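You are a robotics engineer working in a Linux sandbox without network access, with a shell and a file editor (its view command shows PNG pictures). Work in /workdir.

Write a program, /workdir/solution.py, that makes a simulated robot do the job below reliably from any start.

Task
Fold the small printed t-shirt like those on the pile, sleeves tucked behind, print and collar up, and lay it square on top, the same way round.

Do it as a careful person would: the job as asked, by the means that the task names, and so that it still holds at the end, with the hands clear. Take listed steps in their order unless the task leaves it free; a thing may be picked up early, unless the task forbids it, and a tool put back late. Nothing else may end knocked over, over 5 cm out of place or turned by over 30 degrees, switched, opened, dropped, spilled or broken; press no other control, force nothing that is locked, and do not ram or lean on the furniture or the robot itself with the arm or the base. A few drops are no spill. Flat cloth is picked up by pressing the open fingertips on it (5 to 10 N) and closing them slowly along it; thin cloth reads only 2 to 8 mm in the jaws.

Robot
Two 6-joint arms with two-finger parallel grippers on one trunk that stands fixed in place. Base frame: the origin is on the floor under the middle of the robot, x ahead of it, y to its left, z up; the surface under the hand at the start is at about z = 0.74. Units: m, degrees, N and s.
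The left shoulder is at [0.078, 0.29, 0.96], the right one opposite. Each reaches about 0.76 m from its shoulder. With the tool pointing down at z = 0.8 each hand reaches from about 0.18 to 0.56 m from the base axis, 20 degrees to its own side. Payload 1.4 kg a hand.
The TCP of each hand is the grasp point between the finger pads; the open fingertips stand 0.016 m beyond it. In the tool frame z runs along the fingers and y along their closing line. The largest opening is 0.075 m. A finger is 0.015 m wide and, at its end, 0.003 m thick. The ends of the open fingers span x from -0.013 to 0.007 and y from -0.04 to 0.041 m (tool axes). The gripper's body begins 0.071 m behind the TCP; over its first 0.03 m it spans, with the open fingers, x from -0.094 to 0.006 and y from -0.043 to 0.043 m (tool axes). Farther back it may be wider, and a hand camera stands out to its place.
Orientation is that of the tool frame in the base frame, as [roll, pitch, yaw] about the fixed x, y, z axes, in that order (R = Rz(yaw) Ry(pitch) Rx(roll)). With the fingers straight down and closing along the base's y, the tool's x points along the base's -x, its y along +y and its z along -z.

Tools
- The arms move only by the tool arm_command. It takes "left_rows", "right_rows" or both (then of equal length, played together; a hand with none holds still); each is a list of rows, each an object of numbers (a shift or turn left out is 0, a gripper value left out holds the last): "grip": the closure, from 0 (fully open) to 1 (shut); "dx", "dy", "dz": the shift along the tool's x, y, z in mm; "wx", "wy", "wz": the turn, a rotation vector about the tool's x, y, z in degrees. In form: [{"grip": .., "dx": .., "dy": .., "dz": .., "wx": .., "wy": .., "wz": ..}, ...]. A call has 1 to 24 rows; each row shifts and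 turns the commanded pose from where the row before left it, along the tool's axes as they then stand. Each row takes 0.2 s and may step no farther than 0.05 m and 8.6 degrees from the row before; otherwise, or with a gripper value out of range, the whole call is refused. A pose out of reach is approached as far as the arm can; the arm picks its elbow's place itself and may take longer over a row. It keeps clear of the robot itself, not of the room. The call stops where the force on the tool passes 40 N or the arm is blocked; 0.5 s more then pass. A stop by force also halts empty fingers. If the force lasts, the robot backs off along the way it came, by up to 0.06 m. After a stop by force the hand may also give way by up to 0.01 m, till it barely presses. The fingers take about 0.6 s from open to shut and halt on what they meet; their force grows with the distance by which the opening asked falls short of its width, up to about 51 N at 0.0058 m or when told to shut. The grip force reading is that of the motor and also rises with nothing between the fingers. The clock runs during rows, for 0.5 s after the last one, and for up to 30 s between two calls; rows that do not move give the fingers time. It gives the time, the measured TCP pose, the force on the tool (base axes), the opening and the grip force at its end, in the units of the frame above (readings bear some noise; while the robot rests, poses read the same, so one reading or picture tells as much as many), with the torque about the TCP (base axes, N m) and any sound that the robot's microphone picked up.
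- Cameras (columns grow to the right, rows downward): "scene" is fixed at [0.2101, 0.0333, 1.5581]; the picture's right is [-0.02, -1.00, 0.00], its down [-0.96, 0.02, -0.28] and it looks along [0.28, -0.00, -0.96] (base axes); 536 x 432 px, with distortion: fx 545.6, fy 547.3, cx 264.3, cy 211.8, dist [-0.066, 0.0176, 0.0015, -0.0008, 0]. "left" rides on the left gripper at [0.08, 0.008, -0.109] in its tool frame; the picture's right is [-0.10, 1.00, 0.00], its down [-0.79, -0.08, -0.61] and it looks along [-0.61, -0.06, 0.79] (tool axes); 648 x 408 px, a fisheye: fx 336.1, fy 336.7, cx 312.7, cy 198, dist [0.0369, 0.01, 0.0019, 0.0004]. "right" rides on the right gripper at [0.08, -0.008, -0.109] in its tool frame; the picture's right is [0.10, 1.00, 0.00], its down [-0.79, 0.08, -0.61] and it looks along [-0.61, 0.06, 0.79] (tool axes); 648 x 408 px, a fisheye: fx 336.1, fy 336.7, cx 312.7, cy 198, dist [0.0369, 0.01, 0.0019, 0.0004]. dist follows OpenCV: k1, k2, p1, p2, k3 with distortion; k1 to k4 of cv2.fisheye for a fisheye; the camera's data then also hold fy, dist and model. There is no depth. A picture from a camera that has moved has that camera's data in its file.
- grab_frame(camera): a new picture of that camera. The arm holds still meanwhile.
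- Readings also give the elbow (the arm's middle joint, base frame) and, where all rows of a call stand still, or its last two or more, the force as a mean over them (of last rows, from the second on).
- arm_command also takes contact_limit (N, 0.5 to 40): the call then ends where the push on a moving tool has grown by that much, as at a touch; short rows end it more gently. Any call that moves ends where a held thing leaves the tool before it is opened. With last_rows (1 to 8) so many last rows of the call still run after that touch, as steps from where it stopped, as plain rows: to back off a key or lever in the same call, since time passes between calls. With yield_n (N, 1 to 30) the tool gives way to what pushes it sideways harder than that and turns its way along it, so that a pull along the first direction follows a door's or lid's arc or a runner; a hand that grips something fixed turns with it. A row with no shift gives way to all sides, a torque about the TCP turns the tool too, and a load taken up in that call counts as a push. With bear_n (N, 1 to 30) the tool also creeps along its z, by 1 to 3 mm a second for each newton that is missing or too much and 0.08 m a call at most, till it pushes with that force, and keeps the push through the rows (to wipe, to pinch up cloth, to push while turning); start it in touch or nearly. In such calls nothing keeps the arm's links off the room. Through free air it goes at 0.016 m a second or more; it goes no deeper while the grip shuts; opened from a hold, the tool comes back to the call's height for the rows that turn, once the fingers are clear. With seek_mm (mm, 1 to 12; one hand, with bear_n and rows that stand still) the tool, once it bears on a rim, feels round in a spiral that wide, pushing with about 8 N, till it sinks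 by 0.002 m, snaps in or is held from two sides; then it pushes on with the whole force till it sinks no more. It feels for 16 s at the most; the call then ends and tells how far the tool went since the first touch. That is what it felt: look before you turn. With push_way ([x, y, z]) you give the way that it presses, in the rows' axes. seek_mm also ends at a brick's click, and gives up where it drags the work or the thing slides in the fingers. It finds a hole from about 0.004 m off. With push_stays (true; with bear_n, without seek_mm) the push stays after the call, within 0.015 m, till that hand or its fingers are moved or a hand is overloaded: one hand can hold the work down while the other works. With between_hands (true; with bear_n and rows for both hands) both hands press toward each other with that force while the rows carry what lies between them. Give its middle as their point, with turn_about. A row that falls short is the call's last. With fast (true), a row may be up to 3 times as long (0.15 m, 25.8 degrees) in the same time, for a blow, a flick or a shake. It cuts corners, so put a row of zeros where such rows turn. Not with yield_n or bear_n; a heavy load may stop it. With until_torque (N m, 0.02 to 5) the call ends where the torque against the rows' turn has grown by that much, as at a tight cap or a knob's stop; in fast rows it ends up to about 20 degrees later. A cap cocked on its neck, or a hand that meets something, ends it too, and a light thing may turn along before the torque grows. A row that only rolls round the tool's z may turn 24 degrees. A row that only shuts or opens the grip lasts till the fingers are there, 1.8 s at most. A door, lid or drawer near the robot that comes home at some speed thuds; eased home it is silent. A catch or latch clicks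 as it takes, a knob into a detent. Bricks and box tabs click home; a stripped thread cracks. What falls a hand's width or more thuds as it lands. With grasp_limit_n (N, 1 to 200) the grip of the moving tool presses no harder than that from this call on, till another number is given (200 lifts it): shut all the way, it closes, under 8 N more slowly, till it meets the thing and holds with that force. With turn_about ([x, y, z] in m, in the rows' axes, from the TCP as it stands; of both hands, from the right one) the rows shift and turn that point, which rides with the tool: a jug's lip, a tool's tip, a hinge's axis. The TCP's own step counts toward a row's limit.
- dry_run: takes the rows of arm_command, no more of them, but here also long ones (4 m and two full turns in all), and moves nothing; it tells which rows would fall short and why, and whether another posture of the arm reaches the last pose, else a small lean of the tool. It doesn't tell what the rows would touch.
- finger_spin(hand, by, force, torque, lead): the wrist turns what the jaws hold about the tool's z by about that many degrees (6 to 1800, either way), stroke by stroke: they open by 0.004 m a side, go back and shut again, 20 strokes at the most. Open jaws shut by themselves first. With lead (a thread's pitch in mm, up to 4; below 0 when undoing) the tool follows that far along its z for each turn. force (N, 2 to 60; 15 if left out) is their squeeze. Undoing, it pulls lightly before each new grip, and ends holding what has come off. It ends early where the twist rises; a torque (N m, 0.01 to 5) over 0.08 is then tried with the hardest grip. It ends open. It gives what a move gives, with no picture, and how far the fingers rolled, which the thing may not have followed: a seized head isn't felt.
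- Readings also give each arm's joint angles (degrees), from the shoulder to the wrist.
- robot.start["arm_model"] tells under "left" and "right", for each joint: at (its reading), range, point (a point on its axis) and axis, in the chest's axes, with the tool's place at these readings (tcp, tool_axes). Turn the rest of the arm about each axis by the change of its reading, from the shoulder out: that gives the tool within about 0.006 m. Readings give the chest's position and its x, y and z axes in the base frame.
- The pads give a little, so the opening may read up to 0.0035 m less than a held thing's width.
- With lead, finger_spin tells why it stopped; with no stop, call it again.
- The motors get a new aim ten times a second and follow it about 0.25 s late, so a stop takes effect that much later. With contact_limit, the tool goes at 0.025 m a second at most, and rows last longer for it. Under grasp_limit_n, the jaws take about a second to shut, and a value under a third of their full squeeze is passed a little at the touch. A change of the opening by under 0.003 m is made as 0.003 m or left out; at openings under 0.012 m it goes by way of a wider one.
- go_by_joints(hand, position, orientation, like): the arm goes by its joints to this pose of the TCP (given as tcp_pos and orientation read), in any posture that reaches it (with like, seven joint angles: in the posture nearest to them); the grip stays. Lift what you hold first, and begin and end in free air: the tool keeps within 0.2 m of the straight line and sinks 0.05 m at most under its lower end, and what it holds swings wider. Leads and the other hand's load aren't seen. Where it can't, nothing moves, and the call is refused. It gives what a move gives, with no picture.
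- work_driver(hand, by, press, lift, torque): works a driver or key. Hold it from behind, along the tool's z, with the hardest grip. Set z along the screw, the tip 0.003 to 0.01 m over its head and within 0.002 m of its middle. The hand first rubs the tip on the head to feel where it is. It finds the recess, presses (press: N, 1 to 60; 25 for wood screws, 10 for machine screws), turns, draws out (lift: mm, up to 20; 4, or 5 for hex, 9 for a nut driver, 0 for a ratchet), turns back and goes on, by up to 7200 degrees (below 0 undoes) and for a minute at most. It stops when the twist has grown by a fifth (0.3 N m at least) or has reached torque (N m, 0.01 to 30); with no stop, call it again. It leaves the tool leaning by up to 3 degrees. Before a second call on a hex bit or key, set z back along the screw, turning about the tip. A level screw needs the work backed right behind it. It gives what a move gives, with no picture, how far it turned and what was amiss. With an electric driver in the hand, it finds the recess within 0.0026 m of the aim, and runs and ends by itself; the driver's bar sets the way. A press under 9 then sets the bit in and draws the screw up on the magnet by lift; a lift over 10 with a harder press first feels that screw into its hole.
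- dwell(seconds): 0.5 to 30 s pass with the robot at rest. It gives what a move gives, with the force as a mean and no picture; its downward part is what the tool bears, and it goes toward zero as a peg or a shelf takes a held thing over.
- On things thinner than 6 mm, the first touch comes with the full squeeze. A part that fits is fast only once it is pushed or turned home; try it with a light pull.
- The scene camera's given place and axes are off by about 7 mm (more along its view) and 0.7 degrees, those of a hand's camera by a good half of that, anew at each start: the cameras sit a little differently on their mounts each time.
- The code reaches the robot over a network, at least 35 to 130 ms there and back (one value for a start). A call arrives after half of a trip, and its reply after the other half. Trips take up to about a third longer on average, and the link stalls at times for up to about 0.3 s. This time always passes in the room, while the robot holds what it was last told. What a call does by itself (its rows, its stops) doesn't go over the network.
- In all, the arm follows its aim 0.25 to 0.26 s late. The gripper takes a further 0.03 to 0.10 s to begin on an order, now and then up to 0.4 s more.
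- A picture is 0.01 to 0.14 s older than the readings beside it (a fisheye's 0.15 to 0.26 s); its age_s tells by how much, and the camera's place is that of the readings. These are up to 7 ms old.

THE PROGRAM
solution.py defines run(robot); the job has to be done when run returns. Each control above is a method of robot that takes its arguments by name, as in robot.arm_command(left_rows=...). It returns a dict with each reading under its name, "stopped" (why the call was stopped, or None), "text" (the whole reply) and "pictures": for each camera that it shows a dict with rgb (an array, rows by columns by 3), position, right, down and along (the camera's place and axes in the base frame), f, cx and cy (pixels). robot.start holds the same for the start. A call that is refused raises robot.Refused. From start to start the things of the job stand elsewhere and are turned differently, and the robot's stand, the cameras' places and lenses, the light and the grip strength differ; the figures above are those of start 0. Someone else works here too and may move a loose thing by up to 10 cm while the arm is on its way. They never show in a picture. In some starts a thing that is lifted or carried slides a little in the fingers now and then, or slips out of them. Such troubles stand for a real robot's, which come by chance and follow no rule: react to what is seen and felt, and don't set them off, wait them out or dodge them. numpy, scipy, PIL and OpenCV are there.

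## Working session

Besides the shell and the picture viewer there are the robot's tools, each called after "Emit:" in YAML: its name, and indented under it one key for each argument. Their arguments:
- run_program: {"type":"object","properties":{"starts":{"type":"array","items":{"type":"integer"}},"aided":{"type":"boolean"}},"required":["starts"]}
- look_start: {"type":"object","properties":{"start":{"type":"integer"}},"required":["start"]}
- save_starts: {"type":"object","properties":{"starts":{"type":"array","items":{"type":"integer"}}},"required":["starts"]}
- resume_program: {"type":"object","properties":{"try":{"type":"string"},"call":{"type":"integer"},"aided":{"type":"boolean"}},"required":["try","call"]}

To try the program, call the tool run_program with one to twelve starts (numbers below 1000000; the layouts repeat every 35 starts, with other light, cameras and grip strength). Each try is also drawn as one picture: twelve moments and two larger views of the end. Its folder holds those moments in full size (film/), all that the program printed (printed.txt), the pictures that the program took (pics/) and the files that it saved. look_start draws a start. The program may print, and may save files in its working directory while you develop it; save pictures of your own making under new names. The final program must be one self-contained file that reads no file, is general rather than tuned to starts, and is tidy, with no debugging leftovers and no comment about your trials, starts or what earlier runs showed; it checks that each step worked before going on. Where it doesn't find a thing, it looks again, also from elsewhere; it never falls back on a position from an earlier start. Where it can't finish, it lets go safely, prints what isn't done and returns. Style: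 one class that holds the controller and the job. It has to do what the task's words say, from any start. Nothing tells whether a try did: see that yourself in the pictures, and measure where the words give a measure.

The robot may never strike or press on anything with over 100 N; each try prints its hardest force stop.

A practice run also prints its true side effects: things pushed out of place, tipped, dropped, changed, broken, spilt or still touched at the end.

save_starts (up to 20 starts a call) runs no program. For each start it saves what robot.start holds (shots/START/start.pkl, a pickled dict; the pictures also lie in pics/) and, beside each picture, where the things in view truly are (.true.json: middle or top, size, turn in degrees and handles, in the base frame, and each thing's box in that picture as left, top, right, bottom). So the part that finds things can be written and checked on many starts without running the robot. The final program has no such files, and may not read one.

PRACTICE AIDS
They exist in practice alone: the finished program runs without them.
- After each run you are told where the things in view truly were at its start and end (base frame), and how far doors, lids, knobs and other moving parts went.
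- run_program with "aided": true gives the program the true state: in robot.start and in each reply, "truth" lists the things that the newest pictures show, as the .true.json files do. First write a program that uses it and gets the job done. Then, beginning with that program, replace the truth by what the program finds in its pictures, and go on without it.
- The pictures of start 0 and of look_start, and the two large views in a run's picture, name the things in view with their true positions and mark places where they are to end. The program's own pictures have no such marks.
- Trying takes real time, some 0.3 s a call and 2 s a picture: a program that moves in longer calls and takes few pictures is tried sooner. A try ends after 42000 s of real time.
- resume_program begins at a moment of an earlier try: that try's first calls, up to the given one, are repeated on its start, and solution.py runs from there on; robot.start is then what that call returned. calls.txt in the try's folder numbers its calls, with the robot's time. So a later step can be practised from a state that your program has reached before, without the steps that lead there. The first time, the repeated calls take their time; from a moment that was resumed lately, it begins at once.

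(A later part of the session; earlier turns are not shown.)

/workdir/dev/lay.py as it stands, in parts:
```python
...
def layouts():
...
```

```bash
cd /workdir && cat dev/p9.py && cat dev/fake.py && cat dev/piles.py | head -20
```

```text
def run(robot):
    c=Ctl(robot); Z=0.742
    T=[t for t in robot.start['truth'] if t['name'].startswith('small')][0]
    no=int(os.getcwd().split('start')[-1]); fake='fake' in os.getcwd()
    V=dict(H1=0.24,H2=0.155,roll=20,v=0.08,pull=0.004,un=0.022,uf=0.39,rot=20,over=0.008,vh=0.064)
    V.update(VARS.get(no,{})); c.note(V); v=V['v']
    a=ang(np.array(T['neck'][:2])-T['centre'][:2]); S=Fr(T['centre'][:2]-0.231*way(a),a)
    px,py,pa=PILES[no%35]; P=Fr(np.array([px,py])-0.115*way(pa),pa,0.803)
    BASE={h:np.array([0.06,0.3*sg]) for h,sg in SIDE.items()}
    ASIDE={h:([0.3,0.42*sg,1.0],ori(10*sg)) for h,sg in SIDE.items()}
    def view(tag):
        c.move([{'right':view_pose(np.r_[P(0.115,0),0.82],-45),'grip':0,'step':0.048}],tag='view')
        for t in robot.grab_frame(camera='right').get('truth',[]):
            if t['name'].startswith('small'): c.note('TRUTH',tag,t['centre'],t['own_corners'],t['neck'],t['top_z']); return t
    def up(hands,g=0.7):
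        c.grip(hands,[g]); return {h:(c.goal[h][0]+[0,0,0.08],c.goal[h][1]) for h in hands}
    def grasp(h,p,a):
        d=p-BASE[h]; t=np.interp(np.linalg.norm(d),[0.44,0.57,0.65],[0,30,40])
        y=a+np.clip(ang(d)-a,-1,1)*min(abs(ang(d)-a),max(0,t-20))
        return ori(y,t,y)
    def tuck(F,D,sg,near,far,Hh,mix,over):
        uf=V['uf']
        while np.linalg.norm(F(uf,sg*v)-BASE[far])>0.655: uf-=0.005
        us={near:V['un'],far:uf}; R0={h:grasp(h,F(u,sg*v),F.a) for h,u in us.items()}
        y=F(V['un'],sg*v)[1]*SIDE[far]; need=np.interp(y,[0.0,0.1],[0,35])
        R0[near]=ori(F.a,np.interp(F(V['un'],sg*v)[0],[0.22,0.29],[-20,0]),F.a)
        side=lambda G:SIDE[far]*G.ev
        if need>8:
            c.move([{far:ASIDE[far],near:(np.r_[F(V['un'],sg*v),0.86],R0[near]),'step':0.048}],tag='over')
            c.pinch({near:(F(V['un'],sg*v),R0[near])})
            c.move([{near:(np.r_[F(V['un'],sg*v),Z+0.01],lean(R0[near],side(F),need)),far:(np.r_[F(uf,sg*v)+0.08*side(F),0.88],R0[far]),'step':0.048}],tag='lean')
            c.pinch({far:(F(uf,sg*v),R0[far])})
        else:
            c.move([{h:(np.r_[F(u,sg*v+0.06*SIDE[h]),0.88],R0[h]) for h,u in us.items()}],tag='over')
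            c.pinch({h:(F(u,sg*v),R0[h]) for h,u in us.items()})
        def f(G,d,z,r,pull=1,**k):
            w={}
            for h,u in us.items():
                p=G(u+pull*V['pull']*(1 if h==far else -1),sg*(v+d)); R=spin([0,0,np.radians(G.a-F.a)])@R0[h]
                l=-sg*SIDE[far]*r*V['roll']
                if h==near: l=max(l,np.interp(p[1]*SIDE[far]-0.003*G.a*SIDE[far],[-0.1,0.0,0.1],[-35,0,35]))
                w[h]=(np.r_[p,Z+z],lean(R,side(G),l))
            return dict(w,**k)
        M=F.mix(D,mix); back=Hh-0.03
        c.move([f(F,-0.025,0.06,0.3,step=0.03),f(F.mix(M,0.5),-0.6*back,Hh*0.9,0.7,step=0.035),f(M,-back,Hh,1,step=0.035),f(M,-back,Hh,1,n=1)],tag='lift'); c.truth('hang')
        c.move([f(M,-back+0.01,Hh-0.025,1,step=0.02),f(D,-0.045,0.075,1,step=0.022),f(D,over-0.012,0.03,1,step=0.02),f(D,over,0.018,1,step=0.02)],tag='lay')
        c.move([up(H),dict(ASIDE,step=0.048)],tag='aside'); return c.truth('tucked')
    sg=-1 if S(0.2,0)[1]>-0.012 else 1; far,near=('left','right')[::sg]
    D=Fr([0.235,-sg*0.035],sg*V['rot'])
    if sg<0:
        gap=min((P(u,0.095)-D(0,-v))@-D.ev for u in (0,0.23))
        if gap<0.06: D=Fr(D.o+[0,0.06-gap],D.a)
    T=tuck(S,D,sg,near,far,V['H1'],1,0.0)
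    F=D
    if not fake:
        k=np.array(T['own_corners'])[:,:2]; n=np.array(T['neck'][:2]); a=ang(n-k[0 if sg<0 else 1])-sg*np.degrees(np.arctan2(0.1665,0.435)); F=Fr(k[0 if sg<0 else 1]+sg*0.1665*way(a+90),a)
    T=tuck(F,F,-sg,near,far,V['H2'],1,V['over'])
    if not fake: n=np.array(T['neck'][:2]); a=ang(n-T['centre'][:2]); F=Fr(n-0.432*way(a),a)
    R=lambda G,h:ori(G.a-SIDE[h]*90,33,G.a-SIDE[h]*90); u=0.218; vh=V['vh']
    f=lambda G,u,z,w=vh+0.003,**k: dict({h:(np.r_[G(u,s*w),G.z+z],R(G,h)) for h,s in SIDE.items()},**k)
    c.move([f(F,u,0.15,vh+0.04,step=0.048)],tag='over')
    c.pinch({h:(F(u,s*vh),R(F,h)) for h,s in SIDE.items()})
    L=0.215; D=P
    while np.linalg.norm(D(L+0.025,vh)-BASE['left'])>0.775: D=Fr(D(0,0.003),D.a,D.z)
    c.move([f(F,u+0.01,0.12,step=0.03),f(F,u+0.02,L+0.10),f(D,L+0.025,L+0.04,step=0.035),f(D,L+0.025,L+0.035,n=2)],tag='lift')
    c.move([f(D,L+0.025,L,step=0.02),f(D,0.035,0.035,step=0.025),f(D,0.015,0.025,step=0.02)],tag='lay')
    c.move([up(H),dict(left=([0.38,0.15,1.0],ori(-20)),right=(np.r_[P(0.12,-0.05),1.0],ori(P.a+30)),step=0.048)],tag='aside'); view('laid')
    off=(D.o-P.o)@P.ev
    if off>0.015:
        p=D(0.105,-0.06); Rr=ori(P.a-90*0,0)
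        c.pinch({'right':(p,Rr)},z=0.812,opening=0.04)
        c.move([{'right':(np.r_[p,0.822],Rr),'step':0.01},{'right':(np.r_[p-off*P.ev,0.822],Rr),'step':0.012}],tag='drag')
        c.move([up(['right'])],tag='up'); view('dragged')
VARS={3:{},38:dict(H1=0.30,roll=0),73:dict(H1=0.19,roll=35),0:dict(H2=0.175),35:dict(rot=12,v=0.085,over=0.015),6:{},41:dict(roll=35,H2=0.14,pull=0.008),
 8:{},14:dict(H1=0.30),24:dict(un=0.035),5:dict(H1=0.19),22:dict(roll=0)}
# kinematic stand-in for the robot: checks row limits and shows planning errors
import sys,pickle,json,os,numpy as np,importlib.util,time
from scipy.spatial.transform import Rotation as Rot
def load(path):
    sp=importlib.util.spec_from_file_location('sol',path); m=importlib.util.module_from_spec(sp); sp.loader.exec_module(m); return m
class Fake:
    class Refused(Exception): pass
    def __init__(s,i):
        s.start=pickle.load(open(f'/workdir/shots/{i%35}/start.pkl','rb')); T={}
        for c in ('scene','left','right'):
            for t in json.load(open(f'/workdir/shots/{i%35}/pics/000_{c}.true.json'))['things']: T[(t['name'],tuple(t['centre']))]=t
        s.start['truth']=list(T.values()); s.now=dict(s.start); s.now['text']=''
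        s.P={h:(np.array(s.now[h+'_tcp_pos']),Rot.from_euler('xyz',s.now[h+'_orientation'],degrees=True).as_matrix()) for h in('left','right')}
    def arm_command(s,left_rows=None,right_rows=None,**k):
        n=0
        for h,rows in(('left',left_rows),('right',right_rows)):
            if not rows: continue
            assert len(rows)<=24; n=len(rows); p,R=s.P[h]
            for r in rows:
                d=np.array([r.get(a,0) for a in('dx','dy','dz')])/1000; w=np.array([r.get(a,0) for a in('wx','wy','wz')])
                assert np.linalg.norm(d)<=0.05 and np.linalg.norm(w)<=8.6,(d,w)
                p=p+R@d; R=R@Rot.from_rotvec(np.radians(w)).as_matrix()
                if 'grip' in r: s.now[h+'_opening']=max(0.003,0.075*(1-r['grip']))
            s.P[h]=(p,R); s.now[h+'_tcp_pos']=p.tolist(); s.now[h+'_orientation']=Rot.from_matrix(R).as_euler('xyz',degrees=True).tolist()
        s.now['time']=round(s.now['time']+0.2*n+0.5,1); return dict(s.now)
    def grab_frame(s,camera): return dict(pictures={camera:s.start['pictures'][camera]},truth=s.start['truth'])
if __name__=='__main__':
    m=load('/workdir/solution.py'); sys.path.insert(0,'/workdir/dev'); import coll; S,B=pickle.load(open('/workdir/dev/coll.pkl','rb'))
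    cmd=m.Ctl.command; log=m.Ctl.log; Q=[]; W=[]
    def c2(s,h,*a,**k):
        r=cmd(s,h,*a,**k); Q.append([coll.frames(s.arm[x],s.q[x],m.SIDE[x]) for x in m.H]); return r
    def l2(s,tag):
        if Q:
            F=np.array(Q); g=coll.gap(F[:,0],F[:,1],S); b=np.minimum(coll.body(F[:,0],S,B),coll.body(F[:,1],S,B)); z=min((coll.centres(F[:,i],S)[:,16:,2]-S[16:,3]).min() for i in (0,1))-0.74
            if g.min()<0.025 or b.min()<0.012 or z<0.012: W.append('%s@%.0f arm%.0f(%.1f) body%.0f(%.1f) z%.0f'%(tag,s.last['time'],g.min()*1000,g.argmin()/len(g),b.min()*1000,b.argmin()/len(b),z*1000))
        Q.clear(); log(s,tag)
    m.Ctl.command=c2; m.Ctl.log=l2
    for i in map(int,sys.argv[1:]):
        d=f'/tmp/fake/start{i}'; os.system(f'rm -rf {d}; mkdir -p {d}'); os.chdir(d); t=time.time(); f=Fake(i); m.run(f)
        print(i,'cpu %.1f'%(time.time()-t),'sim',f.now['time'],[l.strip() for l in open('log.txt') if 'short' in l][:4],W); W.clear()
PILES= [(0.435, -0.326, -9.0), (0.318, -0.342, 1.0), (0.346, -0.385, 3.0), (0.376, -0.299, -2.0), (0.362, -0.329, -13.0), (0.379, -0.261, 9.0), (0.334, -0.442, 9.0), (0.302, -0.384, 12.0), (0.438, -0.482, 2.0), (0.306, -0.301, 3.0), (0.35, -0.481, -4.0), (0.34, -0.43, -2.0), (0.345, -0.372, 13.0), (0.378, -0.337, 10.0), (0.423, -0.48, 4.0), (0.308, -0.38, -5.0), (0.351, -0.365, -9.0), (0.415, -0.333, 5.0), (0.288, -0.271, 3.0), (0.371, -0.412, -17.0), (0.437, -0.429, -4.0), (0.297, -0.36, 2.0), (0.472, -0.33, -4.0), (0.327, -0.398, -8.0), (0.301, -0.376, -5.0), (0.362, -0.406, -2.0), (0.294, -0.379, -2.0), (0.366, -0.329, 2.0), (0.292, -0.339, 5.0), (0.307, -0.353, -13.0), (0.374, -0.389, 11.0), (0.398, -0.325, -1.0), (0.306, -0.345, 3.0), (0.319, -0.464, -4.0), (0.312, -0.337, 6.0)]
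```

View /workdir/start0/pics/000_scene.png

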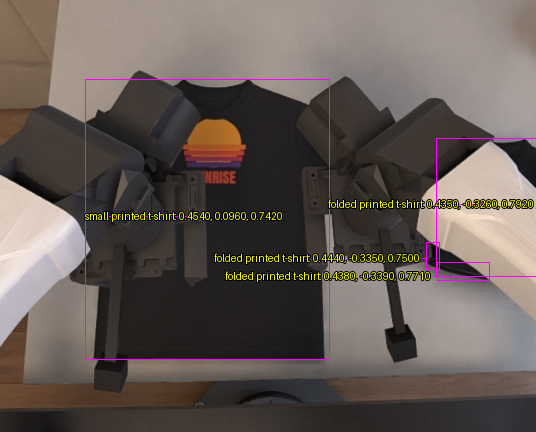

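```bash
cd /workdir && cat dev/tops.py dev/steps.py dev/geo.py dev/lay.py; python3 -c "
import sys; sys.path.insert(0,'dev')
import lay
for l in lay.layouts(): print(l)
" | cut -c1-200 | head -40
```

```text
import sys,glob,cv2,json,numpy as np,os
sys.path.insert(0,'/workdir/dev'); import geo
# tops.py run starts|all  picks  [x0 x1 y0 y1 res]: rectified scene pictures, one row per start
run=int(sys.argv[1]); st=sys.argv[2]; picks=sys.argv[3]
box=list(map(float,sys.argv[4:9])) if len(sys.argv)>4 else [0.17,0.75,-0.3,0.3,0.002]
lut=(255*(np.arange(256)/255)**0.5).astype('u1'); rows=[]
def load(f):
    j=f[:-4]+'.json'
    if not os.path.exists(j): j=sorted(glob.glob(os.path.dirname(f)+'/*_'+f[:-4].split('_')[-1]+'.json'))[0]
    p=json.load(open(j)); p['rgb']=cv2.imread(f); return p
if __name__=='__main__':
  for d in sorted(glob.glob(f'runs/{run:03d}_*'),key=lambda d:int(d.split('start')[1].split('_')[0])):
    n=d.split('start')[1]
    if st!='all' and n not in st.split(','): continue
    fs=sorted(glob.glob(d+'/pics/*_scene.png')); ims=[]
    for i in (range(len(fs)) if picks=='all' else map(int,picks.split(','))):
        if i>=len(fs): continue
        o=lut[geo.top(load(fs[i]),0.748,*box)]; cv2.putText(o,n+':'+os.path.basename(fs[i])[:3],(4,14),0,0.45,(0,160,0),1); ims.append(o)
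    if ims: rows.append(np.hstack(ims))
  W=max(r.shape[1] for r in rows); rows=[np.pad(r,((0,0),(0,W-r.shape[1]),(0,0))) for r in rows]
  k=max(1,1900//W)
  while len(rows)%k: rows.append(rows[0]*0)
  cv2.imwrite('dev/sheet.png',np.vstack([np.hstack(rows[i:i+k]) for i in range(0,len(rows),k)]))
import sys,glob,cv2,json,numpy as np,os
sys.path.insert(0,'/workdir/dev'); import geo,lay
A=sys.argv; sys.argv=['',0,'','']; import tops
# steps.py run starts|all [res] [ncols]: every right-camera picture rectified on the pile, scene pictures on the table (after 'scene' flag)
run=int(A[1]); st=A[2]; res=float(A[3]) if len(A)>3 else 0.0013; mode=A[4] if len(A)>4 else 'right'
lut=(255*(np.arange(256)/255)**0.5).astype('u1'); rows=[]; L=lay.layouts()
for d in sorted(glob.glob(f'runs/{run:03d}_*'),key=lambda d:int(d.split('start')[1].split('_')[0])):
    n=d.split('start')[1]
    if st!='all' and n not in st.split(','): continue
    x,y,_=L[int(n.split('_')[0])%35][1][0]['centre']; ims=[]
    for f in sorted(glob.glob(d+'/pics/*.png'))[3:]:
        if f.endswith('_right.png'): o=geo.top(tops.load(f),0.815,x-0.17,x+0.17,y-0.19,y+0.19,res)
        elif f.endswith('_scene.png') and mode=='both': o=geo.top(tops.load(f),0.755,0.24,0.58,-0.19,0.19,res)
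        else: continue
        o=cv2.resize(lut[o],(int(.38/res),int(.34/res))); cv2.putText(o,n+':'+os.path.basename(f)[:3],(4,14),0,0.45,(0,160,0),1); ims.append(o)
    if ims: rows.append(np.hstack(ims))
W=max(r.shape[1] for r in rows); out=[]; cur=[]
for r in rows:
    if cur and sum(c.shape[1] for c in cur)+r.shape[1]>max(W,1900): out.append(np.hstack(cur)); cur=[]
    cur.append(r)
out.append(np.hstack(cur)); W=max(r.shape[1] for r in out)
cv2.imwrite('dev/sheet.png',np.vstack([np.pad(r,((0,0),(0,W-r.shape[1]),(0,0))) for r in out]))
import numpy as np, cv2
def project(p, P):
    P=np.asarray(P,float)
    d=P-np.asarray(p['position'])
    x=d@np.asarray(p['right']); y=d@np.asarray(p['down']); z=d@np.asarray(p['along'])
    k=np.asarray(p['dist'],float)
    if p['model']=='fisheye':
        r=np.hypot(x,y); th=np.arctan2(r,z); t2=th*th
        td=th*(1+t2*(k[0]+t2*(k[1]+t2*(k[2]+t2*k[3]))))
        s=td/np.maximum(r,1e-9); u=x*s; v=y*s; ok=th<1.35
    else:
        zz=np.maximum(z,1e-6); a=x/zz; b=y/zz; r2=a*a+b*b
        g=1+r2*(k[0]+r2*(k[1]+r2*k[4]))
        u=a*g+2*k[2]*a*b+k[3]*(r2+2*a*a); v=b*g+k[2]*(r2+2*b*b)+2*k[3]*a*b; ok=(z>0)&(r2<1.0)
    return np.stack([p['f']*u+p['cx'],p['fy']*v+p['cy']],-1),ok
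def top(p,z=0.742,x0=0.0,x1=0.85,y0=-0.7,y1=0.5,res=0.002):
    xs=np.arange(x1,x0,-res); ys=np.arange(y1,y0,-res)
    X,Y=np.meshgrid(xs,ys,indexing='ij')
    uv,ok=project(p,np.stack([X,Y,np.full_like(X,z)],-1))
    uv[~ok]=-10
    return cv2.remap(p['rgb'],uv[...,0].astype('f'),uv[...,1].astype('f'),cv2.INTER_LINEAR)
import json,numpy as np
def layouts():
    out=[]
    for i in range(35):
        T={}
        for c in ('scene','left','right'):
            for t in json.load(open(f'/workdir/shots/{i}/pics/000_{c}.true.json'))['things']: T[(t['name'],tuple(t['centre']))]=t
        T=list(T.values()); s=[t for t in T if t['name'].startswith('small')][0]
        P=sorted([t for t in T if t['name'].startswith('folded')],key=lambda t:-t['centre'][2])
        out.append((s,P,T))
    return out
if __name__=='__main__':
  for i,(s,P,T) in enumerate(layouts()):
    if i==0: print({k:v for k,v in P[0].items() if k!='box'})
    p=np.array(P[0]['centre'][:2]); y=[v for k,v in P[0].items() if 'yaw' in k or 'turn' in k][0]; a=np.radians(y+90); e=np.array([np.cos(a),np.sin(a)]); n=np.array([-e[1],e[0]])
    d=np.array(s['neck'][:2])-s['centre'][:2]; r=lambda q:np.linalg.norm(q-[0.06,0.3])
    print(i,'S %.2f %.2f %3.0f'%(*s['centre'][:2],np.degrees(np.arctan2(d[1],d[0]))),'P %.3f %.3f %.3f %3.0f'%(*P[0]['centre'],y+90),'far %.3f near %.3f'%(r(p+0.115*e+0.07*n),r(p-0.10*e+0.07*n)),'nearx %.3f'%min((p-0.115*e+k*0.07*n)[0] for k in(1,-1)))
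({'name': 'small printed t-shirt', 'centre': [0.454, 0.096, 0.742], 'corners': [[0.226, 0.268, 0.742], [0.219, -0.065, 0.742], [0.563, -0.159, 0.743], [0.574, 0.346, 0.743]], 'top_z': 0.748, 'own_corn
({'name': 'small printed t-shirt', 'centre': [0.448, 0.034, 0.742], 'corners': [[0.193, -0.094, 0.742], [0.522, -0.233, 0.743], [0.6, 0.265, 0.743], [0.245, 0.235, 0.742]], 'top_z': 0.749, 'own_corner
({'name': 'small printed t-shirt', 'centre': [0.513, 0.005, 0.742], 'corners': [[0.274, -0.151, 0.742], [0.616, -0.252, 0.743], [0.639, 0.252, 0.743], [0.289, 0.182, 0.742]], 'top_z': 0.748, 'own_corn
({'name': 'small printed t-shirt', 'centre': [0.493, 0.084, 0.742], 'corners': [[0.253, 0.238, 0.742], [0.271, -0.094, 0.742], [0.621, -0.161, 0.743], [0.594, 0.342, 0.743]], 'top_z': 0.749, 'own_corn
({'name': 'small printed t-shirt', 'centre': [0.432, 0.071, 0.742], 'corners': [[0.19, -0.08, 0.742], [0.529, -0.189, 0.743], [0.564, 0.315, 0.743], [0.212, 0.253, 0.742]], 'top_z': 0.748, 'own_corner
({'name': 'small printed t-shirt', 'centre': [0.455, 0.147, 0.742], 'corners': [[0.217, -0.011, 0.742], [0.56, -0.11, 0.743], [0.579, 0.395, 0.743], [0.23, 0.322, 0.742]], 'top_z': 0.748, 'own_corners
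({'name': 'small printed t-shirt', 'centre': [0.481, 0.003, 0.742], 'corners': [[0.251, 0.171, 0.742], [0.248, -0.162, 0.742], [0.594, -0.25, 0.743], [0.598, 0.254, 0.743]], 'top_z': 0.749, 'own_corne
({'name': 'small printed t-shirt', 'centre': [0.469, 0.03, 0.742], 'corners': [[0.229, 0.185, 0.742], [0.246, -0.148, 0.742], [0.596, -0.216, 0.743], [0.571, 0.288, 0.743]], 'top_z': 0.749, 'own_corne
({'name': 'small printed t-shirt', 'centre': [0.445, -0.07, 0.742], 'corners': [[0.204, 0.082, 0.742], [0.225, -0.25, 0.742], [0.575, -0.314, 0.743], [0.544, 0.189, 0.743]], 'top_z': 0.748, 'own_corne
({'name': 'small printed t-shirt', 'centre': [0.441, 0.107, 0.742], 'corners': [[0.2, -0.046, 0.742], [0.541, -0.152, 0.743], [0.571, 0.352, 0.743], [0.22, 0.287, 0.742]], 'top_z': 0.748, 'own_corners
({'name': 'small printed t-shirt', 'centre': [0.488, -0.069, 0.742], 'corners': [[0.237, -0.204, 0.742], [0.569, -0.334, 0.743], [0.634, 0.166, 0.743], [0.28, 0.127, 0.742]], 'top_z': 0.749, 'own_corn
({'name': 'small printed t-shirt', 'centre': [0.451, -0.037, 0.742], 'corners': [[0.209, -0.187, 0.742], [0.548, -0.297, 0.743], [0.583, 0.206, 0.743], [0.232, 0.145, 0.742]], 'top_z': 0.748, 'own_cor
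({'name': 'small printed t-shirt', 'centre': [0.424, 0.01, 0.742], 'corners': [[0.185, -0.145, 0.742], [0.526, -0.248, 0.743], [0.551, 0.256, 0.743], [0.201, 0.187, 0.742]], 'top_z': 0.748, 'own_corne
({'name': 'small printed t-shirt', 'centre': [0.478, 0.087, 0.742], 'corners': [[0.239, 0.243, 0.742], [0.254, -0.09, 0.742], [0.604, -0.16, 0.743], [0.581, 0.344, 0.743]], 'top_z': 0.749, 'own_corner
({'name': 'small printed t-shirt', 'centre': [0.53, -0.073, 0.742], 'corners': [[0.289, -0.226, 0.742], [0.63, -0.332, 0.743], [0.659, 0.172, 0.743], [0.309, 0.107, 0.742]], 'top_z': 0.748, 'own_corne
({'name': 'small printed t-shirt', 'centre': [0.479, 0.006, 0.742], 'corners': [[0.241, -0.151, 0.742], [0.583, -0.251, 0.743], [0.604, 0.253, 0.743], [0.255, 0.182, 0.742]], 'top_z': 0.748, 'own_corn
({'name': 'small printed t-shirt', 'centre': [0.503, 0.041, 0.742], 'corners': [[0.263, 0.196, 0.742], [0.28, -0.137, 0.742], [0.63, -0.205, 0.743], [0.605, 0.299, 0.743]], 'top_z': 0.748, 'own_corner
({'name': 'small printed t-shirt', 'centre': [0.477, 0.105, 0.742], 'corners': [[0.239, -0.051, 0.742], [0.579, -0.152, 0.743], [0.603, 0.352, 0.743], [0.253, 0.281, 0.742]], 'top_z': 0.749, 'own_corn
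({'name': 'small printed t-shirt', 'centre': [0.43, 0.074, 0.742], 'corners': [[0.179, -0.061, 0.742], [0.511, -0.191, 0.743], [0.576, 0.31, 0.743], [0.222, 0.269, 0.742]], 'top_z': 0.748, 'own_corner
({'name': 'small printed t-shirt', 'centre': [0.522, -0.001, 0.742], 'corners': [[0.282, -0.155, 0.742], [0.623, -0.26, 0.743], [0.651, 0.244, 0.743], [0.3, 0.178, 0.742]], 'top_z': 0.748, 'own_corner
({'name': 'small printed t-shirt', 'centre': [0.506, -0.032, 0.742], 'corners': [[0.264, -0.183, 0.742], [0.604, -0.292, 0.743], [0.637, 0.212, 0.743], [0.286, 0.149, 0.742]], 'top_z': 0.748, 'own_cor
({'name': 'small printed t-shirt', 'centre': [0.477, -0.022, 0.742], 'corners': [[0.227, -0.158, 0.742], [0.558, -0.285, 0.743], [0.622, 0.214, 0.743], [0.268, 0.172, 0.742]], 'top_z': 0.75, 'own_corn
({'name': 'small printed t-shirt', 'centre': [0.535, 0.067, 0.742], 'corners': [[0.305, 0.235, 0.742], [0.302, -0.098, 0.742], [0.648, -0.186, 0.743], [0.652, 0.318, 0.743]], 'top_z': 0.748, 'own_corn
({'name': 'small printed t-shirt', 'centre': [0.451, -0.035, 0.742], 'corners': [[0.21, -0.187, 0.742], [0.55, -0.294, 0.743], [0.581, 0.209, 0.743], [0.23, 0.145, 0.742]], 'top_z': 0.748, 'own_corner
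({'name': 'small printed t-shirt', 'centre': [0.476, 0.038, 0.742], 'corners': [[0.226, -0.098, 0.742], [0.558, -0.226, 0.743], [0.621, 0.274, 0.742], [0.267, 0.232, 0.742]], 'top_z': 0.748, 'own_corn
({'name': 'small printed t-shirt', 'centre': [0.533, -0.033, 0.742], 'corners': [[0.304, 0.136, 0.742], [0.3, -0.197, 0.742], [0.644, -0.287, 0.743], [0.651, 0.218, 0.743]], 'top_z': 0.748, 'own_corne
({'name': 'small printed t-shirt', 'centre': [0.477, 0.034, 0.742], 'corners': [[0.239, -0.123, 0.742], [0.582, -0.223, 0.743], [0.602, 0.281, 0.743], [0.252, 0.209, 0.742]], 'top_z': 0.748, 'own_corn
({'name': 'small printed t-shirt', 'centre': [0.441, 0.072, 0.742], 'corners': [[0.202, -0.084, 0.742], [0.544, -0.186, 0.743], [0.567, 0.319, 0.743], [0.217, 0.249, 0.742]], 'top_z': 0.75, 'own_corne
({'name': 'small printed t-shirt', 'centre': [0.449, 0.111, 0.742], 'corners': [[0.209, -0.043, 0.742], [0.55, -0.147, 0.743], [0.577, 0.357, 0.743], [0.227, 0.29, 0.742]], 'top_z': 0.75, 'own_corners
({'name': 'small printed t-shirt', 'centre': [0.486, 0.029, 0.742], 'corners': [[0.245, -0.124, 0.742], [0.586, -0.23, 0.743], [0.616, 0.274, 0.743], [0.265, 0.209, 0.742]], 'top_z': 0.748, 'own_corne
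({'name': 'small printed t-shirt', 'centre': [0.438, 0.022, 0.742], 'corners': [[0.186, -0.112, 0.742], [0.518, -0.243, 0.743], [0.586, 0.257, 0.743], [0.231, 0.218, 0.742]], 'top_z': 0.748, 'own_corn
({'name': 'small printed t-shirt', 'centre': [0.488, 0.083, 0.742], 'corners': [[0.245, 0.231, 0.742], [0.27, -0.101, 0.742], [0.621, -0.16, 0.743], [0.583, 0.343, 0.743]], 'top_z': 0.75, 'own_corners
({'name': 'small printed t-shirt', 'centre': [0.476, 0.024, 0.742], 'corners': [[0.239, -0.134, 0.742], [0.582, -0.233, 0.743], [0.6, 0.272, 0.743], [0.251, 0.199, 0.742]], 'top_z': 0.749, 'own_corner
({'name': 'small printed t-shirt', 'centre': [0.428, -0.054, 0.742], 'corners': [[0.191, 0.105, 0.742], [0.202, -0.228, 0.742], [0.551, -0.302, 0.742], [0.534, 0.202, 0.743]], 'top_z': 0.748, 'own_cor
({'name': 'small printed t-shirt', 'centre': [0.448, 0.024, 0.742], 'corners': [[0.221, 0.196, 0.742], [0.213, -0.137, 0.742], [0.557, -0.231, 0.743], [0.569, 0.273, 0.743]], 'top_z': 0.75, 'own_corne
```

```bash
cd /workdir && sed -i 's/need=np.interp(y,\[0.0,0.1\],\[0,35\])/need=np.interp(y,[-0.05,0.08],[0,38])/; s/>0.775: D=Fr/>0.768: D=Fr/' dev/p9.py && cat dev/base.py dev/piles.py dev/p9.py > solution.py && python3 dev/fake.py 3 38 73 0 35 6 41 8 14 24 5 22
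```

```text
3 cpu 1.7 sim 61.7 [] ['lift@14 arm22(0.2) body37(0.0) z37']
38 cpu 1.7 sim 62.7 [] ['lift@15 arm19(0.2) body36(0.0) z37']
73 cpu 1.5 sim 61.1 [] ['lift@14 arm22(0.4) body37(0.0) z37']
0 cpu 1.7 sim 62.7 ['short left [ 0.57  -0.27   1.058] [-0.003  0.003 -0.001]', 'short left [ 0.57  -0.27   1.055] [-0.003  0.003 -0.001]', 'short left [ 0.57  -0.27   1.053] [-0.003  0.003 -0.001]'] []
35 cpu 1.7 sim 62.9 ['short left [ 0.57  -0.27   1.058] [-0.003  0.003 -0.001]', 'short left [ 0.57  -0.27   1.055] [-0.003  0.003 -0.001]', 'short left [ 0.57  -0.27   1.053] [-0.003  0.003 -0.001]'] []
6 cpu 1.8 sim 64.6 [] ['lay@56 arm46(0.9) body-2(0.9) z87', 'aside@62 arm14(0.1) body15(0.0) z124']
41 cpu 1.7 sim 64.8 [] ['lay@56 arm46(0.9) body-2(0.9) z87', 'aside@62 arm14(0.1) body15(0.0) z124']
8 cpu 1.8 sim 76.4 [] []
14 cpu 1.9 sim 77.0 [] ['lift@15 arm9(0.6) body56(0.0) z49']
24 cpu 1.7 sim 62.5 [] ['lift@15 arm24(0.2) body40(0.0) z46', 'lay@56 arm34(1.0) body-12(1.0) z134', 'aside@60 arm16(0.1) body-12(0.0) z135']
5 cpu 1.6 sim 55.6 [] []
22 cpu 1.8 sim 71.9 ['short left [ 0.604 -0.239  1.058] [-0.003  0.003 -0.001]', 'short left [ 0.604 -0.239  1.055] [-0.003  0.003 -0.001]'] ['lift@15 arm5(0.2) body65(0.0) z37']
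```

```bash
cd /workdir && sed -i 's/\[-0.1,0.0,0.1\],\[-35,0,35\]/[-0.14,-0.04,0.07],[-35,0,38]/' dev/p9.py && cat dev/base.py dev/piles.py dev/p9.py > solution.py && python3 dev/fake.py 3 38 73 14 24 22 | cut -c1-250
```

```text
3 cpu 1.8 sim 61.7 [] []
38 cpu 1.8 sim 62.7 [] []
73 cpu 1.6 sim 61.3 [] []
14 cpu 2.1 sim 77.0 [] ['lift@15 arm19(0.6) body56(0.0) z49']
24 cpu 1.8 sim 62.3 [] ['lay@55 arm34(1.0) body-12(1.0) z134', 'aside@60 arm16(0.1) body-12(0.0) z135']
22 cpu 2.0 sim 71.9 ['short left [ 0.604 -0.239  1.058] [-0.003  0.003 -0.001]', 'short left [ 0.604 -0.239  1.055] [-0.003  0.003 -0.001]'] []
```

Emit:
run_program:
  starts: [3,38,73,0,35,6,41,8,14,24,5,22]
  aided: true

```text
start 3: the program ran to its end; ended at 76 s after 31 calls; force stops 0; side effects: none; picture: runs/013_start3/film.png
truly, at the start (base frame, m): small printed t-shirt middle [0.493, 0.084, 0.742], its own corners (two of the hem, then the upper outer ends) [[0.253, 0.238, 0.742], [0.271, -0.094, 0.742], [0.621, -0.161, 0.743], [0.594, 0.342, 0.743]], the middle of its top edge [0.696, 0.095, 0.742], 100% lying open; folded printed t-shirt middle [0.376, -0.299, 0.792], turned -92.0 degrees; folded printed t-shirt middle [0.379, -0.307, 0.771], turned -91.0 degrees; folded printed t-shirt middle [0.385, -0.303, 0.75], turned -94.0 degrees
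truly, at the end (base frame, m): small printed t-shirt middle [0.44, -0.059, 0.75], its own corners (two of the hem, then the upper outer ends) [[0.247, 0.061, 0.742], [0.219, -0.021, 0.741], [0.534, -0.085, 0.749], [0.535, -0.102, 0.746]], the middle of its top edge [0.624, -0.116, 0.742], 43% lying open; folded printed t-shirt middle [0.376, -0.299, 0.792], turned -92.0 degrees; folded printed t-shirt middle [0.379, -0.307, 0.771], turned -91.0 degrees; folded printed t-shirt middle [0.385, -0.303, 0.75], turned -94.0 degrees
truly, parts that move: brown carton left bottom flap turns from 90 (shut) to 0 (open) degrees: 0 at the start, 0 to 0 on the way, 0 at the end; brown carton front bottom flap turns from 90 (shut) to 0 (open) degrees: 0 at the start, 0 to 0 on the way, 0 at the end; brown carton left wall turns from 90 (shut) to 0 (open) degrees: 2 at the start, 2 to 2 on the way, 2 at the end

start 38: the program ran to its end; ended at 76 s after 30 calls; force stops 0; side effects: none; picture: runs/013_start38/film.png
truly, at the start (base frame, m): small printed t-shirt middle [0.493, 0.085, 0.742], its own corners (two of the hem, then the upper outer ends) [[0.253, 0.238, 0.742], [0.271, -0.094, 0.742], [0.621, -0.161, 0.743], [0.594, 0.343, 0.743]], the middle of its top edge [0.696, 0.096, 0.742], 100% lying open; folded printed t-shirt middle [0.376, -0.299, 0.792], turned -92.0 degrees; folded printed t-shirt middle [0.38, -0.307, 0.771], turned -91.0 degrees; folded printed t-shirt middle [0.385, -0.303, 0.75], turned -94.0 degrees
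truly, at the end (base frame, m): small printed t-shirt middle [0.373, -0.28, 0.813], its own corners (two of the hem, then the upper outer ends) [[0.443, -0.181, 0.75], [0.453, -0.341, 0.815], [0.453, -0.31, 0.81], [0.42, -0.28, 0.807]], the middle of its top edge [0.489, -0.288, 0.803], 32% lying open; folded printed t-shirt middle [0.375, -0.3, 0.792], turned -91.0 degrees; folded printed t-shirt middle [0.379, -0.307, 0.771], turned -90.0 degrees; folded printed t-shirt middle [0.384, -0.303, 0.75], turned -93.0 degrees
truly, parts that move: brown carton left bottom flap turns from 90 (shut) to 0 (open) degrees: 0 at the start, 0 to 0 on the way, 0 at the end; brown carton front bottom flap turns from 90 (shut) to 0 (open) degrees: 0 at the start, 0 to 0 on the way, 0 at the end

start 73: the program ran to its end; ended at 79 s after 30 calls; force stops 0; side effects: none; picture: runs/013_start73/film.png
truly, at the start (base frame, m): small printed t-shirt middle [0.493, 0.085, 0.742], its own corners (two of the hem, then the upper outer ends) [[0.253, 0.238, 0.742], [0.271, -0.094, 0.742], [0.621, -0.161, 0.743], [0.594, 0.343, 0.743]], the middle of its top edge [0.696, 0.096, 0.742], 100% lying open; folded printed t-shirt middle [0.376, -0.299, 0.792], turned -92.0 degrees; folded printed t-shirt middle [0.38, -0.307, 0.771], turned -91.0 degrees; folded printed t-shirt middle [0.385, -0.303, 0.75], turned -94.0 degrees
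truly, at the end (base frame, m): small printed t-shirt middle [0.372, -0.294, 0.814], its own corners (two of the hem, then the upper outer ends) [[0.469, -0.244, 0.809], [0.453, -0.389, 0.816], [0.441, -0.301, 0.808], [0.45, -0.322, 0.809]], the middle of its top edge [0.48, -0.305, 0.803], 29% lying open; folded printed t-shirt middle [0.368, -0.304, 0.792], turned -93.0 degrees; folded printed t-shirt middle [0.379, -0.307, 0.771], turned -91.0 degrees; folded printed t-shirt middle [0.385, -0.303, 0.75], turned -94.0 degrees
truly, parts that move: brown carton left bottom flap turns from 90 (shut) to 0 (open) degrees: 0 at the start, 0 to 0 on the way, 0 at the end; brown carton front bottom flap turns from 90 (shut) to 0 (open) degrees: 0 at the start, 0 to 0 on the way, 0 at the end

start 0: the program ran to its end; ended at 73 s after 30 calls; force stops 0; side effects: none; picture: runs/013_start0/film.png
truly, at the start (base frame, m): small printed t-shirt middle [0.454, 0.096, 0.742], its own corners (two of the hem, then the upper outer ends) [[0.226, 0.268, 0.742], [0.219, -0.065, 0.742], [0.563, -0.159, 0.743], [0.574, 0.346, 0.743]], the middle of its top edge [0.657, 0.092, 0.742], 100% lying open; folded printed t-shirt middle [0.435, -0.326, 0.792], turned -99.0 degrees; folded printed t-shirt middle [0.438, -0.339, 0.771], turned -98.0 degrees; folded printed t-shirt middle [0.444, -0.335, 0.75], turned -101.0 degrees
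truly, at the end (base frame, m): small printed t-shirt middle [0.419, -0.311, 0.814], its own corners (two of the hem, then the upper outer ends) [[0.514, -0.281, 0.806], [0.47, -0.425, 0.804], [0.44, -0.338, 0.807], [0.509, -0.334, 0.805]], the middle of its top edge [0.532, -0.339, 0.804], 32% lying open; folded printed t-shirt middle [0.435, -0.326, 0.792], turned -99.0 degrees; folded printed t-shirt middle [0.437, -0.339, 0.771], turned -98.0 degrees; folded printed t-shirt middle [0.443, -0.335, 0.75], turned -101.0 degrees; banded t-shirt roll middle [0.472, -0.548, 0.76], turned -89.0 degrees
truly, parts that move: brown carton left bottom flap turns from 90 (shut) to 0 (open) degrees: 0 at the start, 0 to 0 on the way, 0 at the end; brown carton front bottom flap turns from 90 (shut) to 0 (open) degrees: 0 at the start, 0 to 0 on the way, 0 at the end; brown carton left wall turns from 90 (shut) to 0 (open) degrees: 2 at the start, 2 to 2 on the way, 2 at the end

start 35: the program ran to its end; ended at 77 s after 30 calls; force stops 0; side effects: none; picture: runs/013_start35/film.png
truly, at the start (base frame, m): small printed t-shirt middle [0.454, 0.096, 0.742], its own corners (two of the hem, then the upper outer ends) [[0.226, 0.268, 0.742], [0.219, -0.065, 0.742], [0.563, -0.159, 0.743], [0.575, 0.345, 0.743]], the middle of its top edge [0.657, 0.091, 0.742], 100% lying open; folded printed t-shirt middle [0.435, -0.326, 0.792], turned -99.0 degrees; folded printed t-shirt middle [0.437, -0.34, 0.771], turned -98.0 degrees; folded printed t-shirt middle [0.443, -0.335, 0.75], turned -101.0 degrees
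truly, at the end (base frame, m): small printed t-shirt middle [0.417, -0.313, 0.813], its own corners (two of the hem, then the upper outer ends) [[0.51, -0.275, 0.81], [0.508, -0.43, 0.814], [0.467, -0.32, 0.808], [0.484, -0.336, 0.813]], the middle of its top edge [0.519, -0.326, 0.805], 30% lying open; folded printed t-shirt middle [0.435, -0.326, 0.792], turned -99.0 degrees; folded printed t-shirt middle [0.437, -0.34, 0.771], turned -98.0 degrees; folded printed t-shirt middle [0.443, -0.335, 0.75], turned -101.0 degrees; banded t-shirt roll middle [0.472, -0.548, 0.76], turned -89.0 degrees
truly, parts that move: brown carton left bottom flap turns from 90 (shut) to 0 (open) degrees: 0 at the start, 0 to 0 on the way, 0 at the end; brown carton front bottom flap turns from 90 (shut) to 0 (open) degrees: 0 at the start, 0 to 0 on the way, 0 at the end; brown carton left wall turns from 90 (shut) to 0 (open) degrees: 2 at the start, 2 to 2 on the way, 2 at the end

start 6: the program ran to its end; ended at 83 s after 31 calls; force stops 0; side effects: none; picture: runs/013_start6/film.png
truly, at the start (base frame, m): small printed t-shirt middle [0.481, 0.003, 0.742], its own corners (two of the hem, then the upper outer ends) [[0.251, 0.171, 0.742], [0.248, -0.162, 0.742], [0.594, -0.25, 0.743], [0.598, 0.254, 0.743]], the middle of its top edge [0.684, 0.002, 0.742], 100% lying open; folded printed t-shirt middle [0.334, -0.442, 0.792], turned -81.0 degrees; folded printed t-shirt middle [0.34, -0.443, 0.771], turned -80.0 degrees; folded printed t-shirt middle [0.345, -0.436, 0.75], turned -83.0 degrees
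truly, at the end (base frame, m): small printed t-shirt middle [0.339, -0.429, 0.814], its own corners (two of the hem, then the upper outer ends) [[0.419, -0.326, 0.776], [0.405, -0.498, 0.804], [0.415, -0.463, 0.807], [0.403, -0.403, 0.806]], the middle of its top edge [0.449, -0.43, 0.802], 31% lying open; folded printed t-shirt middle [0.334, -0.442, 0.792], turned -81.0 degrees; folded printed t-shirt middle [0.34, -0.443, 0.771], turned -80.0 degrees; folded printed t-shirt middle [0.345, -0.436, 0.75], turned -83.0 degrees; banded t-shirt roll middle [0.422, -0.648, 0.76], turned -89.0 degrees
truly, parts that move: brown carton left bottom flap turns from 90 (shut) to 0 (open) degrees: 0 at the start, 0 to 0 on the way, 0 at the end; brown carton front bottom flap turns from 90 (shut) to 0 (open) degrees: 0 at the start, 0 to 0 on the way, 0 at the end; brown carton left wall turns from 90 (shut) to 0 (open) degrees: 2 at the start, 2 to 2 on the way, 2 at the end

start 41: the program ran to its end; ended at 88 s after 31 calls; force stops 0; side effects: none; picture: runs/013_start41/film.png
truly, at the start (base frame, m): small printed t-shirt middle [0.481, 0.003, 0.742], its own corners (two of the hem, then the upper outer ends) [[0.251, 0.171, 0.742], [0.248, -0.162, 0.742], [0.594, -0.25, 0.743], [0.598, 0.254, 0.743]], the middle of its top edge [0.684, 0.002, 0.742], 100% lying open; folded printed t-shirt middle [0.334, -0.442, 0.792], turned -81.0 degrees; folded printed t-shirt middle [0.34, -0.443, 0.771], turned -80.0 degrees; folded printed t-shirt middle [0.345, -0.436, 0.75], turned -83.0 degrees
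truly, at the end (base frame, m): small printed t-shirt middle [0.337, -0.423, 0.815], its own corners (two of the hem, then the upper outer ends) [[0.389, -0.336, 0.742], [0.408, -0.497, 0.816], [0.391, -0.427, 0.813], [0.434, -0.354, 0.79]], the middle of its top edge [0.445, -0.434, 0.804], 31% lying open; folded printed t-shirt middle [0.334, -0.442, 0.792], turned -81.0 degrees; folded printed t-shirt middle [0.34, -0.443, 0.771], turned -80.0 degrees; folded printed t-shirt middle [0.345, -0.436, 0.75], turned -83.0 degrees; banded t-shirt roll middle [0.422, -0.648, 0.76], turned -89.0 degrees
truly, parts that move: brown carton left bottom flap turns from 90 (shut) to 0 (open) degrees: 0 at the start, 0 to 0 on the way, 0 at the end; brown carton front bottom flap turns from 90 (shut) to 0 (open) degrees: 0 at the start, 0 to 0 on the way, 0 at the end; brown carton left wall turns from 90 (shut) to 0 (open) degrees: 2 at the start, 2 to 2 on the way, 2 at the end

start 8: the program ran to its end; ended at 95 s after 38 calls; force stops 0; side effects: none; picture: runs/013_start8/film.png
truly, at the start (base frame, m): small printed t-shirt middle [0.445, -0.07, 0.742], its own corners (two of the hem, then the upper outer ends) [[0.204, 0.082, 0.742], [0.225, -0.25, 0.742], [0.575, -0.314, 0.743], [0.544, 0.189, 0.743]], the middle of its top edge [0.648, -0.057, 0.742], 100% lying open; folded printed t-shirt middle [0.438, -0.482, 0.792], turned -88.0 degrees; folded printed t-shirt middle [0.445, -0.487, 0.771], turned -87.0 degrees; folded printed t-shirt middle [0.448, -0.483, 0.75], turned -90.0 degrees
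truly, at the end (base frame, m): small printed t-shirt middle [0.415, -0.312, 0.774], its own corners (two of the hem, then the upper outer ends) [[0.462, -0.242, 0.742], [0.468, -0.311, 0.742], [0.483, -0.336, 0.747], [0.443, -0.359, 0.751]], the middle of its top edge [0.48, -0.247, 0.743], 17% lying open; folded printed t-shirt middle [0.439, -0.488, 0.792], turned -88.0 degrees; folded printed t-shirt middle [0.445, -0.491, 0.771], turned -87.0 degrees; folded printed t-shirt middle [0.45, -0.486, 0.75], turned -89.0 degrees; banded t-shirt roll middle [0.422, -0.698, 0.76], turned -89.0 degrees
truly, parts that move: brown carton left bottom flap turns from 90 (shut) to 0 (open) degrees: 0 at the start, 0 to 0 on the way, 0 at the end; brown carton left wall turns from 90 (shut) to 0 (open) degrees: 2 at the start, 2 to 2 on the way, 2 at the end; brown carton front bottom flap turns from 90 (shut) to 0 (open) degrees: 0 at the start, 0 to 0 on the way, 0 at the end; brown carton left top flap turns from 90 (shut) to 0 (open) degrees: 0 at the start, 0 to 0 on the way, 0 at the end; brown carton front top flap turns from 90 (shut) to 0 (open) degrees: 0 at the start, 0 to 0 on the way, 0 at the end

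start 14: the program ran to its end; ended at 92 s after 37 calls; force stops 0; side effects: none; picture: runs/013_start14/film.png
truly, at the start (base frame, m): small printed t-shirt middle [0.53, -0.073, 0.742], its own corners (two of the hem, then the upper outer ends) [[0.309, 0.107, 0.742], [0.289, -0.226, 0.742], [0.63, -0.332, 0.743], [0.659, 0.172, 0.743]], the middle of its top edge [0.733, -0.085, 0.742], 100% lying open; folded printed t-shirt middle [0.423, -0.48, 0.792], turned -86.0 degrees; folded printed t-shirt middle [0.43, -0.483, 0.771], turned -85.0 degrees; folded printed t-shirt middle [0.435, -0.478, 0.75], turned -87.0 degrees
truly, at the end (base frame, m): small printed t-shirt middle [0.399, -0.444, 0.801], its own corners (two of the hem, then the upper outer ends) [[0.476, -0.352, 0.748], [0.504, -0.534, 0.805], [0.479, -0.464, 0.808], [0.419, -0.408, 0.808]], the middle of its top edge [0.509, -0.468, 0.805], 31% lying open; folded printed t-shirt middle [0.426, -0.486, 0.792], turned -81.0 degrees; folded printed t-shirt middle [0.43, -0.483, 0.771], turned -85.0 degrees; folded printed t-shirt middle [0.435, -0.478, 0.75], turned -87.0 degrees; banded t-shirt roll middle [0.472, -0.698, 0.76], turned -89.0 degrees
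truly, parts that move: brown carton left bottom flap turns from 90 (shut) to 0 (open) degrees: 0 at the start, 0 to 0 on the way, 0 at the end; brown carton left wall turns from 90 (shut) to 0 (open) degrees: 2 at the start, 2 to 2 on the way, 2 at the end; brown carton front bottom flap turns from 90 (shut) to 0 (open) degrees: 0 at the start, 0 to 0 on the way, 0 at the end; brown carton left top flap turns from 90 (shut) to 0 (open) degrees: 0 at the start, 0 to 0 on the way, 0 at the end

start 24: the program ran to its end; ended at 81 s after 31 calls; force stops 0; side effects: none; picture: runs/013_start24/film.png
truly, at the start (base frame, m): small printed t-shirt middle [0.476, 0.038, 0.742], its own corners (two of the hem, then the upper outer ends) [[0.267, 0.232, 0.742], [0.226, -0.098, 0.742], [0.558, -0.226, 0.743], [0.621, 0.274, 0.742]], the middle of its top edge [0.677, 0.013, 0.742], 100% lying open; folded printed t-shirt middle [0.301, -0.376, 0.792], turned -95.0 degrees; folded printed t-shirt middle [0.304, -0.387, 0.771], turned -94.0 degrees; folded printed t-shirt middle [0.31, -0.383, 0.75], turned -97.0 degrees
truly, at the end (base frame, m): small printed t-shirt middle [0.316, -0.458, 0.803], its own corners (two of the hem, then the upper outer ends) [[0.444, -0.357, 0.754], [0.38, -0.415, 0.804], [0.375, -0.487, 0.778], [0.384, -0.489, 0.741]], the middle of its top edge [0.337, -0.497, 0.741], 25% lying open; folded printed t-shirt middle [0.301, -0.376, 0.792], turned -95.0 degrees; folded printed t-shirt middle [0.304, -0.387, 0.771], turned -94.0 degrees; folded printed t-shirt middle [0.31, -0.383, 0.75], turned -97.0 degrees
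truly, parts that move: brown carton left bottom flap turns from 90 (shut) to 0 (open) degrees: 0 at the start, 0 to 0 on the way, 0 at the end; brown carton front bottom flap turns from 90 (shut) to 0 (open) degrees: 0 at the start, 0 to 0 on the way, 0 at the end; brown carton left wall turns from 90 (shut) to 0 (open) degrees: 2 at the start, 2 to 2 on the way, 2 at the end

start 5: the program ran to its end; ended at 65 s after 27 calls; force stops 0; side effects: none; picture: runs/013_start5/film.png
truly, at the start (base frame, m): small printed t-shirt middle [0.455, 0.147, 0.742], its own corners (two of the hem, then the upper outer ends) [[0.23, 0.322, 0.742], [0.217, -0.011, 0.742], [0.56, -0.11, 0.743], [0.579, 0.395, 0.743]], the middle of its top edge [0.658, 0.139, 0.742], 100% lying open; folded printed t-shirt middle [0.379, -0.261, 0.792], turned -81.0 degrees; folded printed t-shirt middle [0.386, -0.262, 0.771], turned -80.0 degrees; folded printed t-shirt middle [0.39, -0.255, 0.75], turned -83.0 degrees
truly, at the end (base frame, m): small printed t-shirt middle [0.374, -0.259, 0.814], its own corners (two of the hem, then the upper outer ends) [[0.457, -0.182, 0.807], [0.456, -0.331, 0.804], [0.42, -0.249, 0.809], [0.453, -0.255, 0.813]], the middle of its top edge [0.484, -0.255, 0.804], 30% lying open; folded printed t-shirt middle [0.379, -0.261, 0.792], turned -81.0 degrees; folded printed t-shirt middle [0.385, -0.262, 0.771], turned -80.0 degrees; folded printed t-shirt middle [0.39, -0.255, 0.75], turned -83.0 degrees
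truly, parts that move: brown carton left bottom flap turns from 90 (shut) to 0 (open) degrees: 0 at the start, 0 to 0 on the way, 0 at the end; brown carton front bottom flap turns from 90 (shut) to 0 (open) degrees: 0 at the start, 0 to 0 on the way, 0 at the end; brown carton left wall turns from 90 (shut) to 0 (open) degrees: 2 at the start, 2 to 2 on the way, 2 at the end

start 22: the program ran to its end; ended at 84 s after 37 calls; force stops 0; side effects: none; picture: runs/013_start22/film.png
truly, at the start (base frame, m): small printed t-shirt middle [0.535, 0.067, 0.742], its own corners (two of the hem, then the upper outer ends) [[0.305, 0.235, 0.742], [0.302, -0.098, 0.742], [0.648, -0.186, 0.743], [0.652, 0.318, 0.743]], the middle of its top edge [0.738, 0.066, 0.742], 100% lying open; folded printed t-shirt middle [0.472, -0.33, 0.792], turned -94.0 degrees; folded printed t-shirt middle [0.475, -0.339, 0.771], turned -93.0 degrees; folded printed t-shirt middle [0.48, -0.336, 0.75], turned -96.0 degrees
truly, at the end (base frame, m): small printed t-shirt middle [0.541, -0.175, 0.772], its own corners (two of the hem, then the upper outer ends) [[0.607, -0.16, 0.742], [0.506, -0.094, 0.742], [0.429, -0.11, 0.742], [0.515, -0.157, 0.741]], the middle of its top edge [0.558, -0.168, 0.743], 19% lying open; folded printed t-shirt middle [0.471, -0.34, 0.792], turned -93.0 degrees; folded printed t-shirt middle [0.474, -0.348, 0.771], turned -92.0 degrees; folded printed t-shirt middle [0.48, -0.344, 0.75], turned -94.0 degrees; banded t-shirt roll middle [0.472, -0.548, 0.76], turned -89.0 degrees
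truly, parts that move: brown carton left bottom flap turns from 90 (shut) to 0 (open) degrees: 0 at the start, 0 to 0 on the way, 0 at the end; brown carton left wall turns from 90 (shut) to 0 (open) degrees: 2 at the start, 2 to 2 on the way, 2 at the end; brown carton front bottom flap turns from 90 (shut) to 0 (open) degrees: 0 at the start, 0 to 0 on the way, 0 at the end; brown carton left top flap turns from 90 (shut) to 0 (open) degrees: 0 at the start, 0 to 0 on the way, 0 at the end; brown carton front top flap turns from 90 (shut) to 0 (open) degrees: 0 at the start, 0 to 0 on the way, 0 at the end
```

```bash
cd /workdir && python3 dev/tops.py 13 3,38,73,0,35,6 all 0.17 0.75 -0.25 0.3 0.0018 && cp dev/sheet.png dev/s1.png && python3 dev/tops.py 13 41,8,14,24,5,22 all 0.17 0.75 -0.25 0.3 0.0018 && cp dev/sheet.png dev/s2.png && python3 dev/steps.py 13 all 0.0013 && ls runs/013_start5/pics
```

```text
000_left.json
000_left.png
000_right.json
000_right.png
000_scene.json
000_scene.png
007_scene.json
007_scene.png
012_scene.json
012_scene.png
018_scene.json
018_scene.png
023_scene.json
023_scene.png
035_right.json
035_right.png
```

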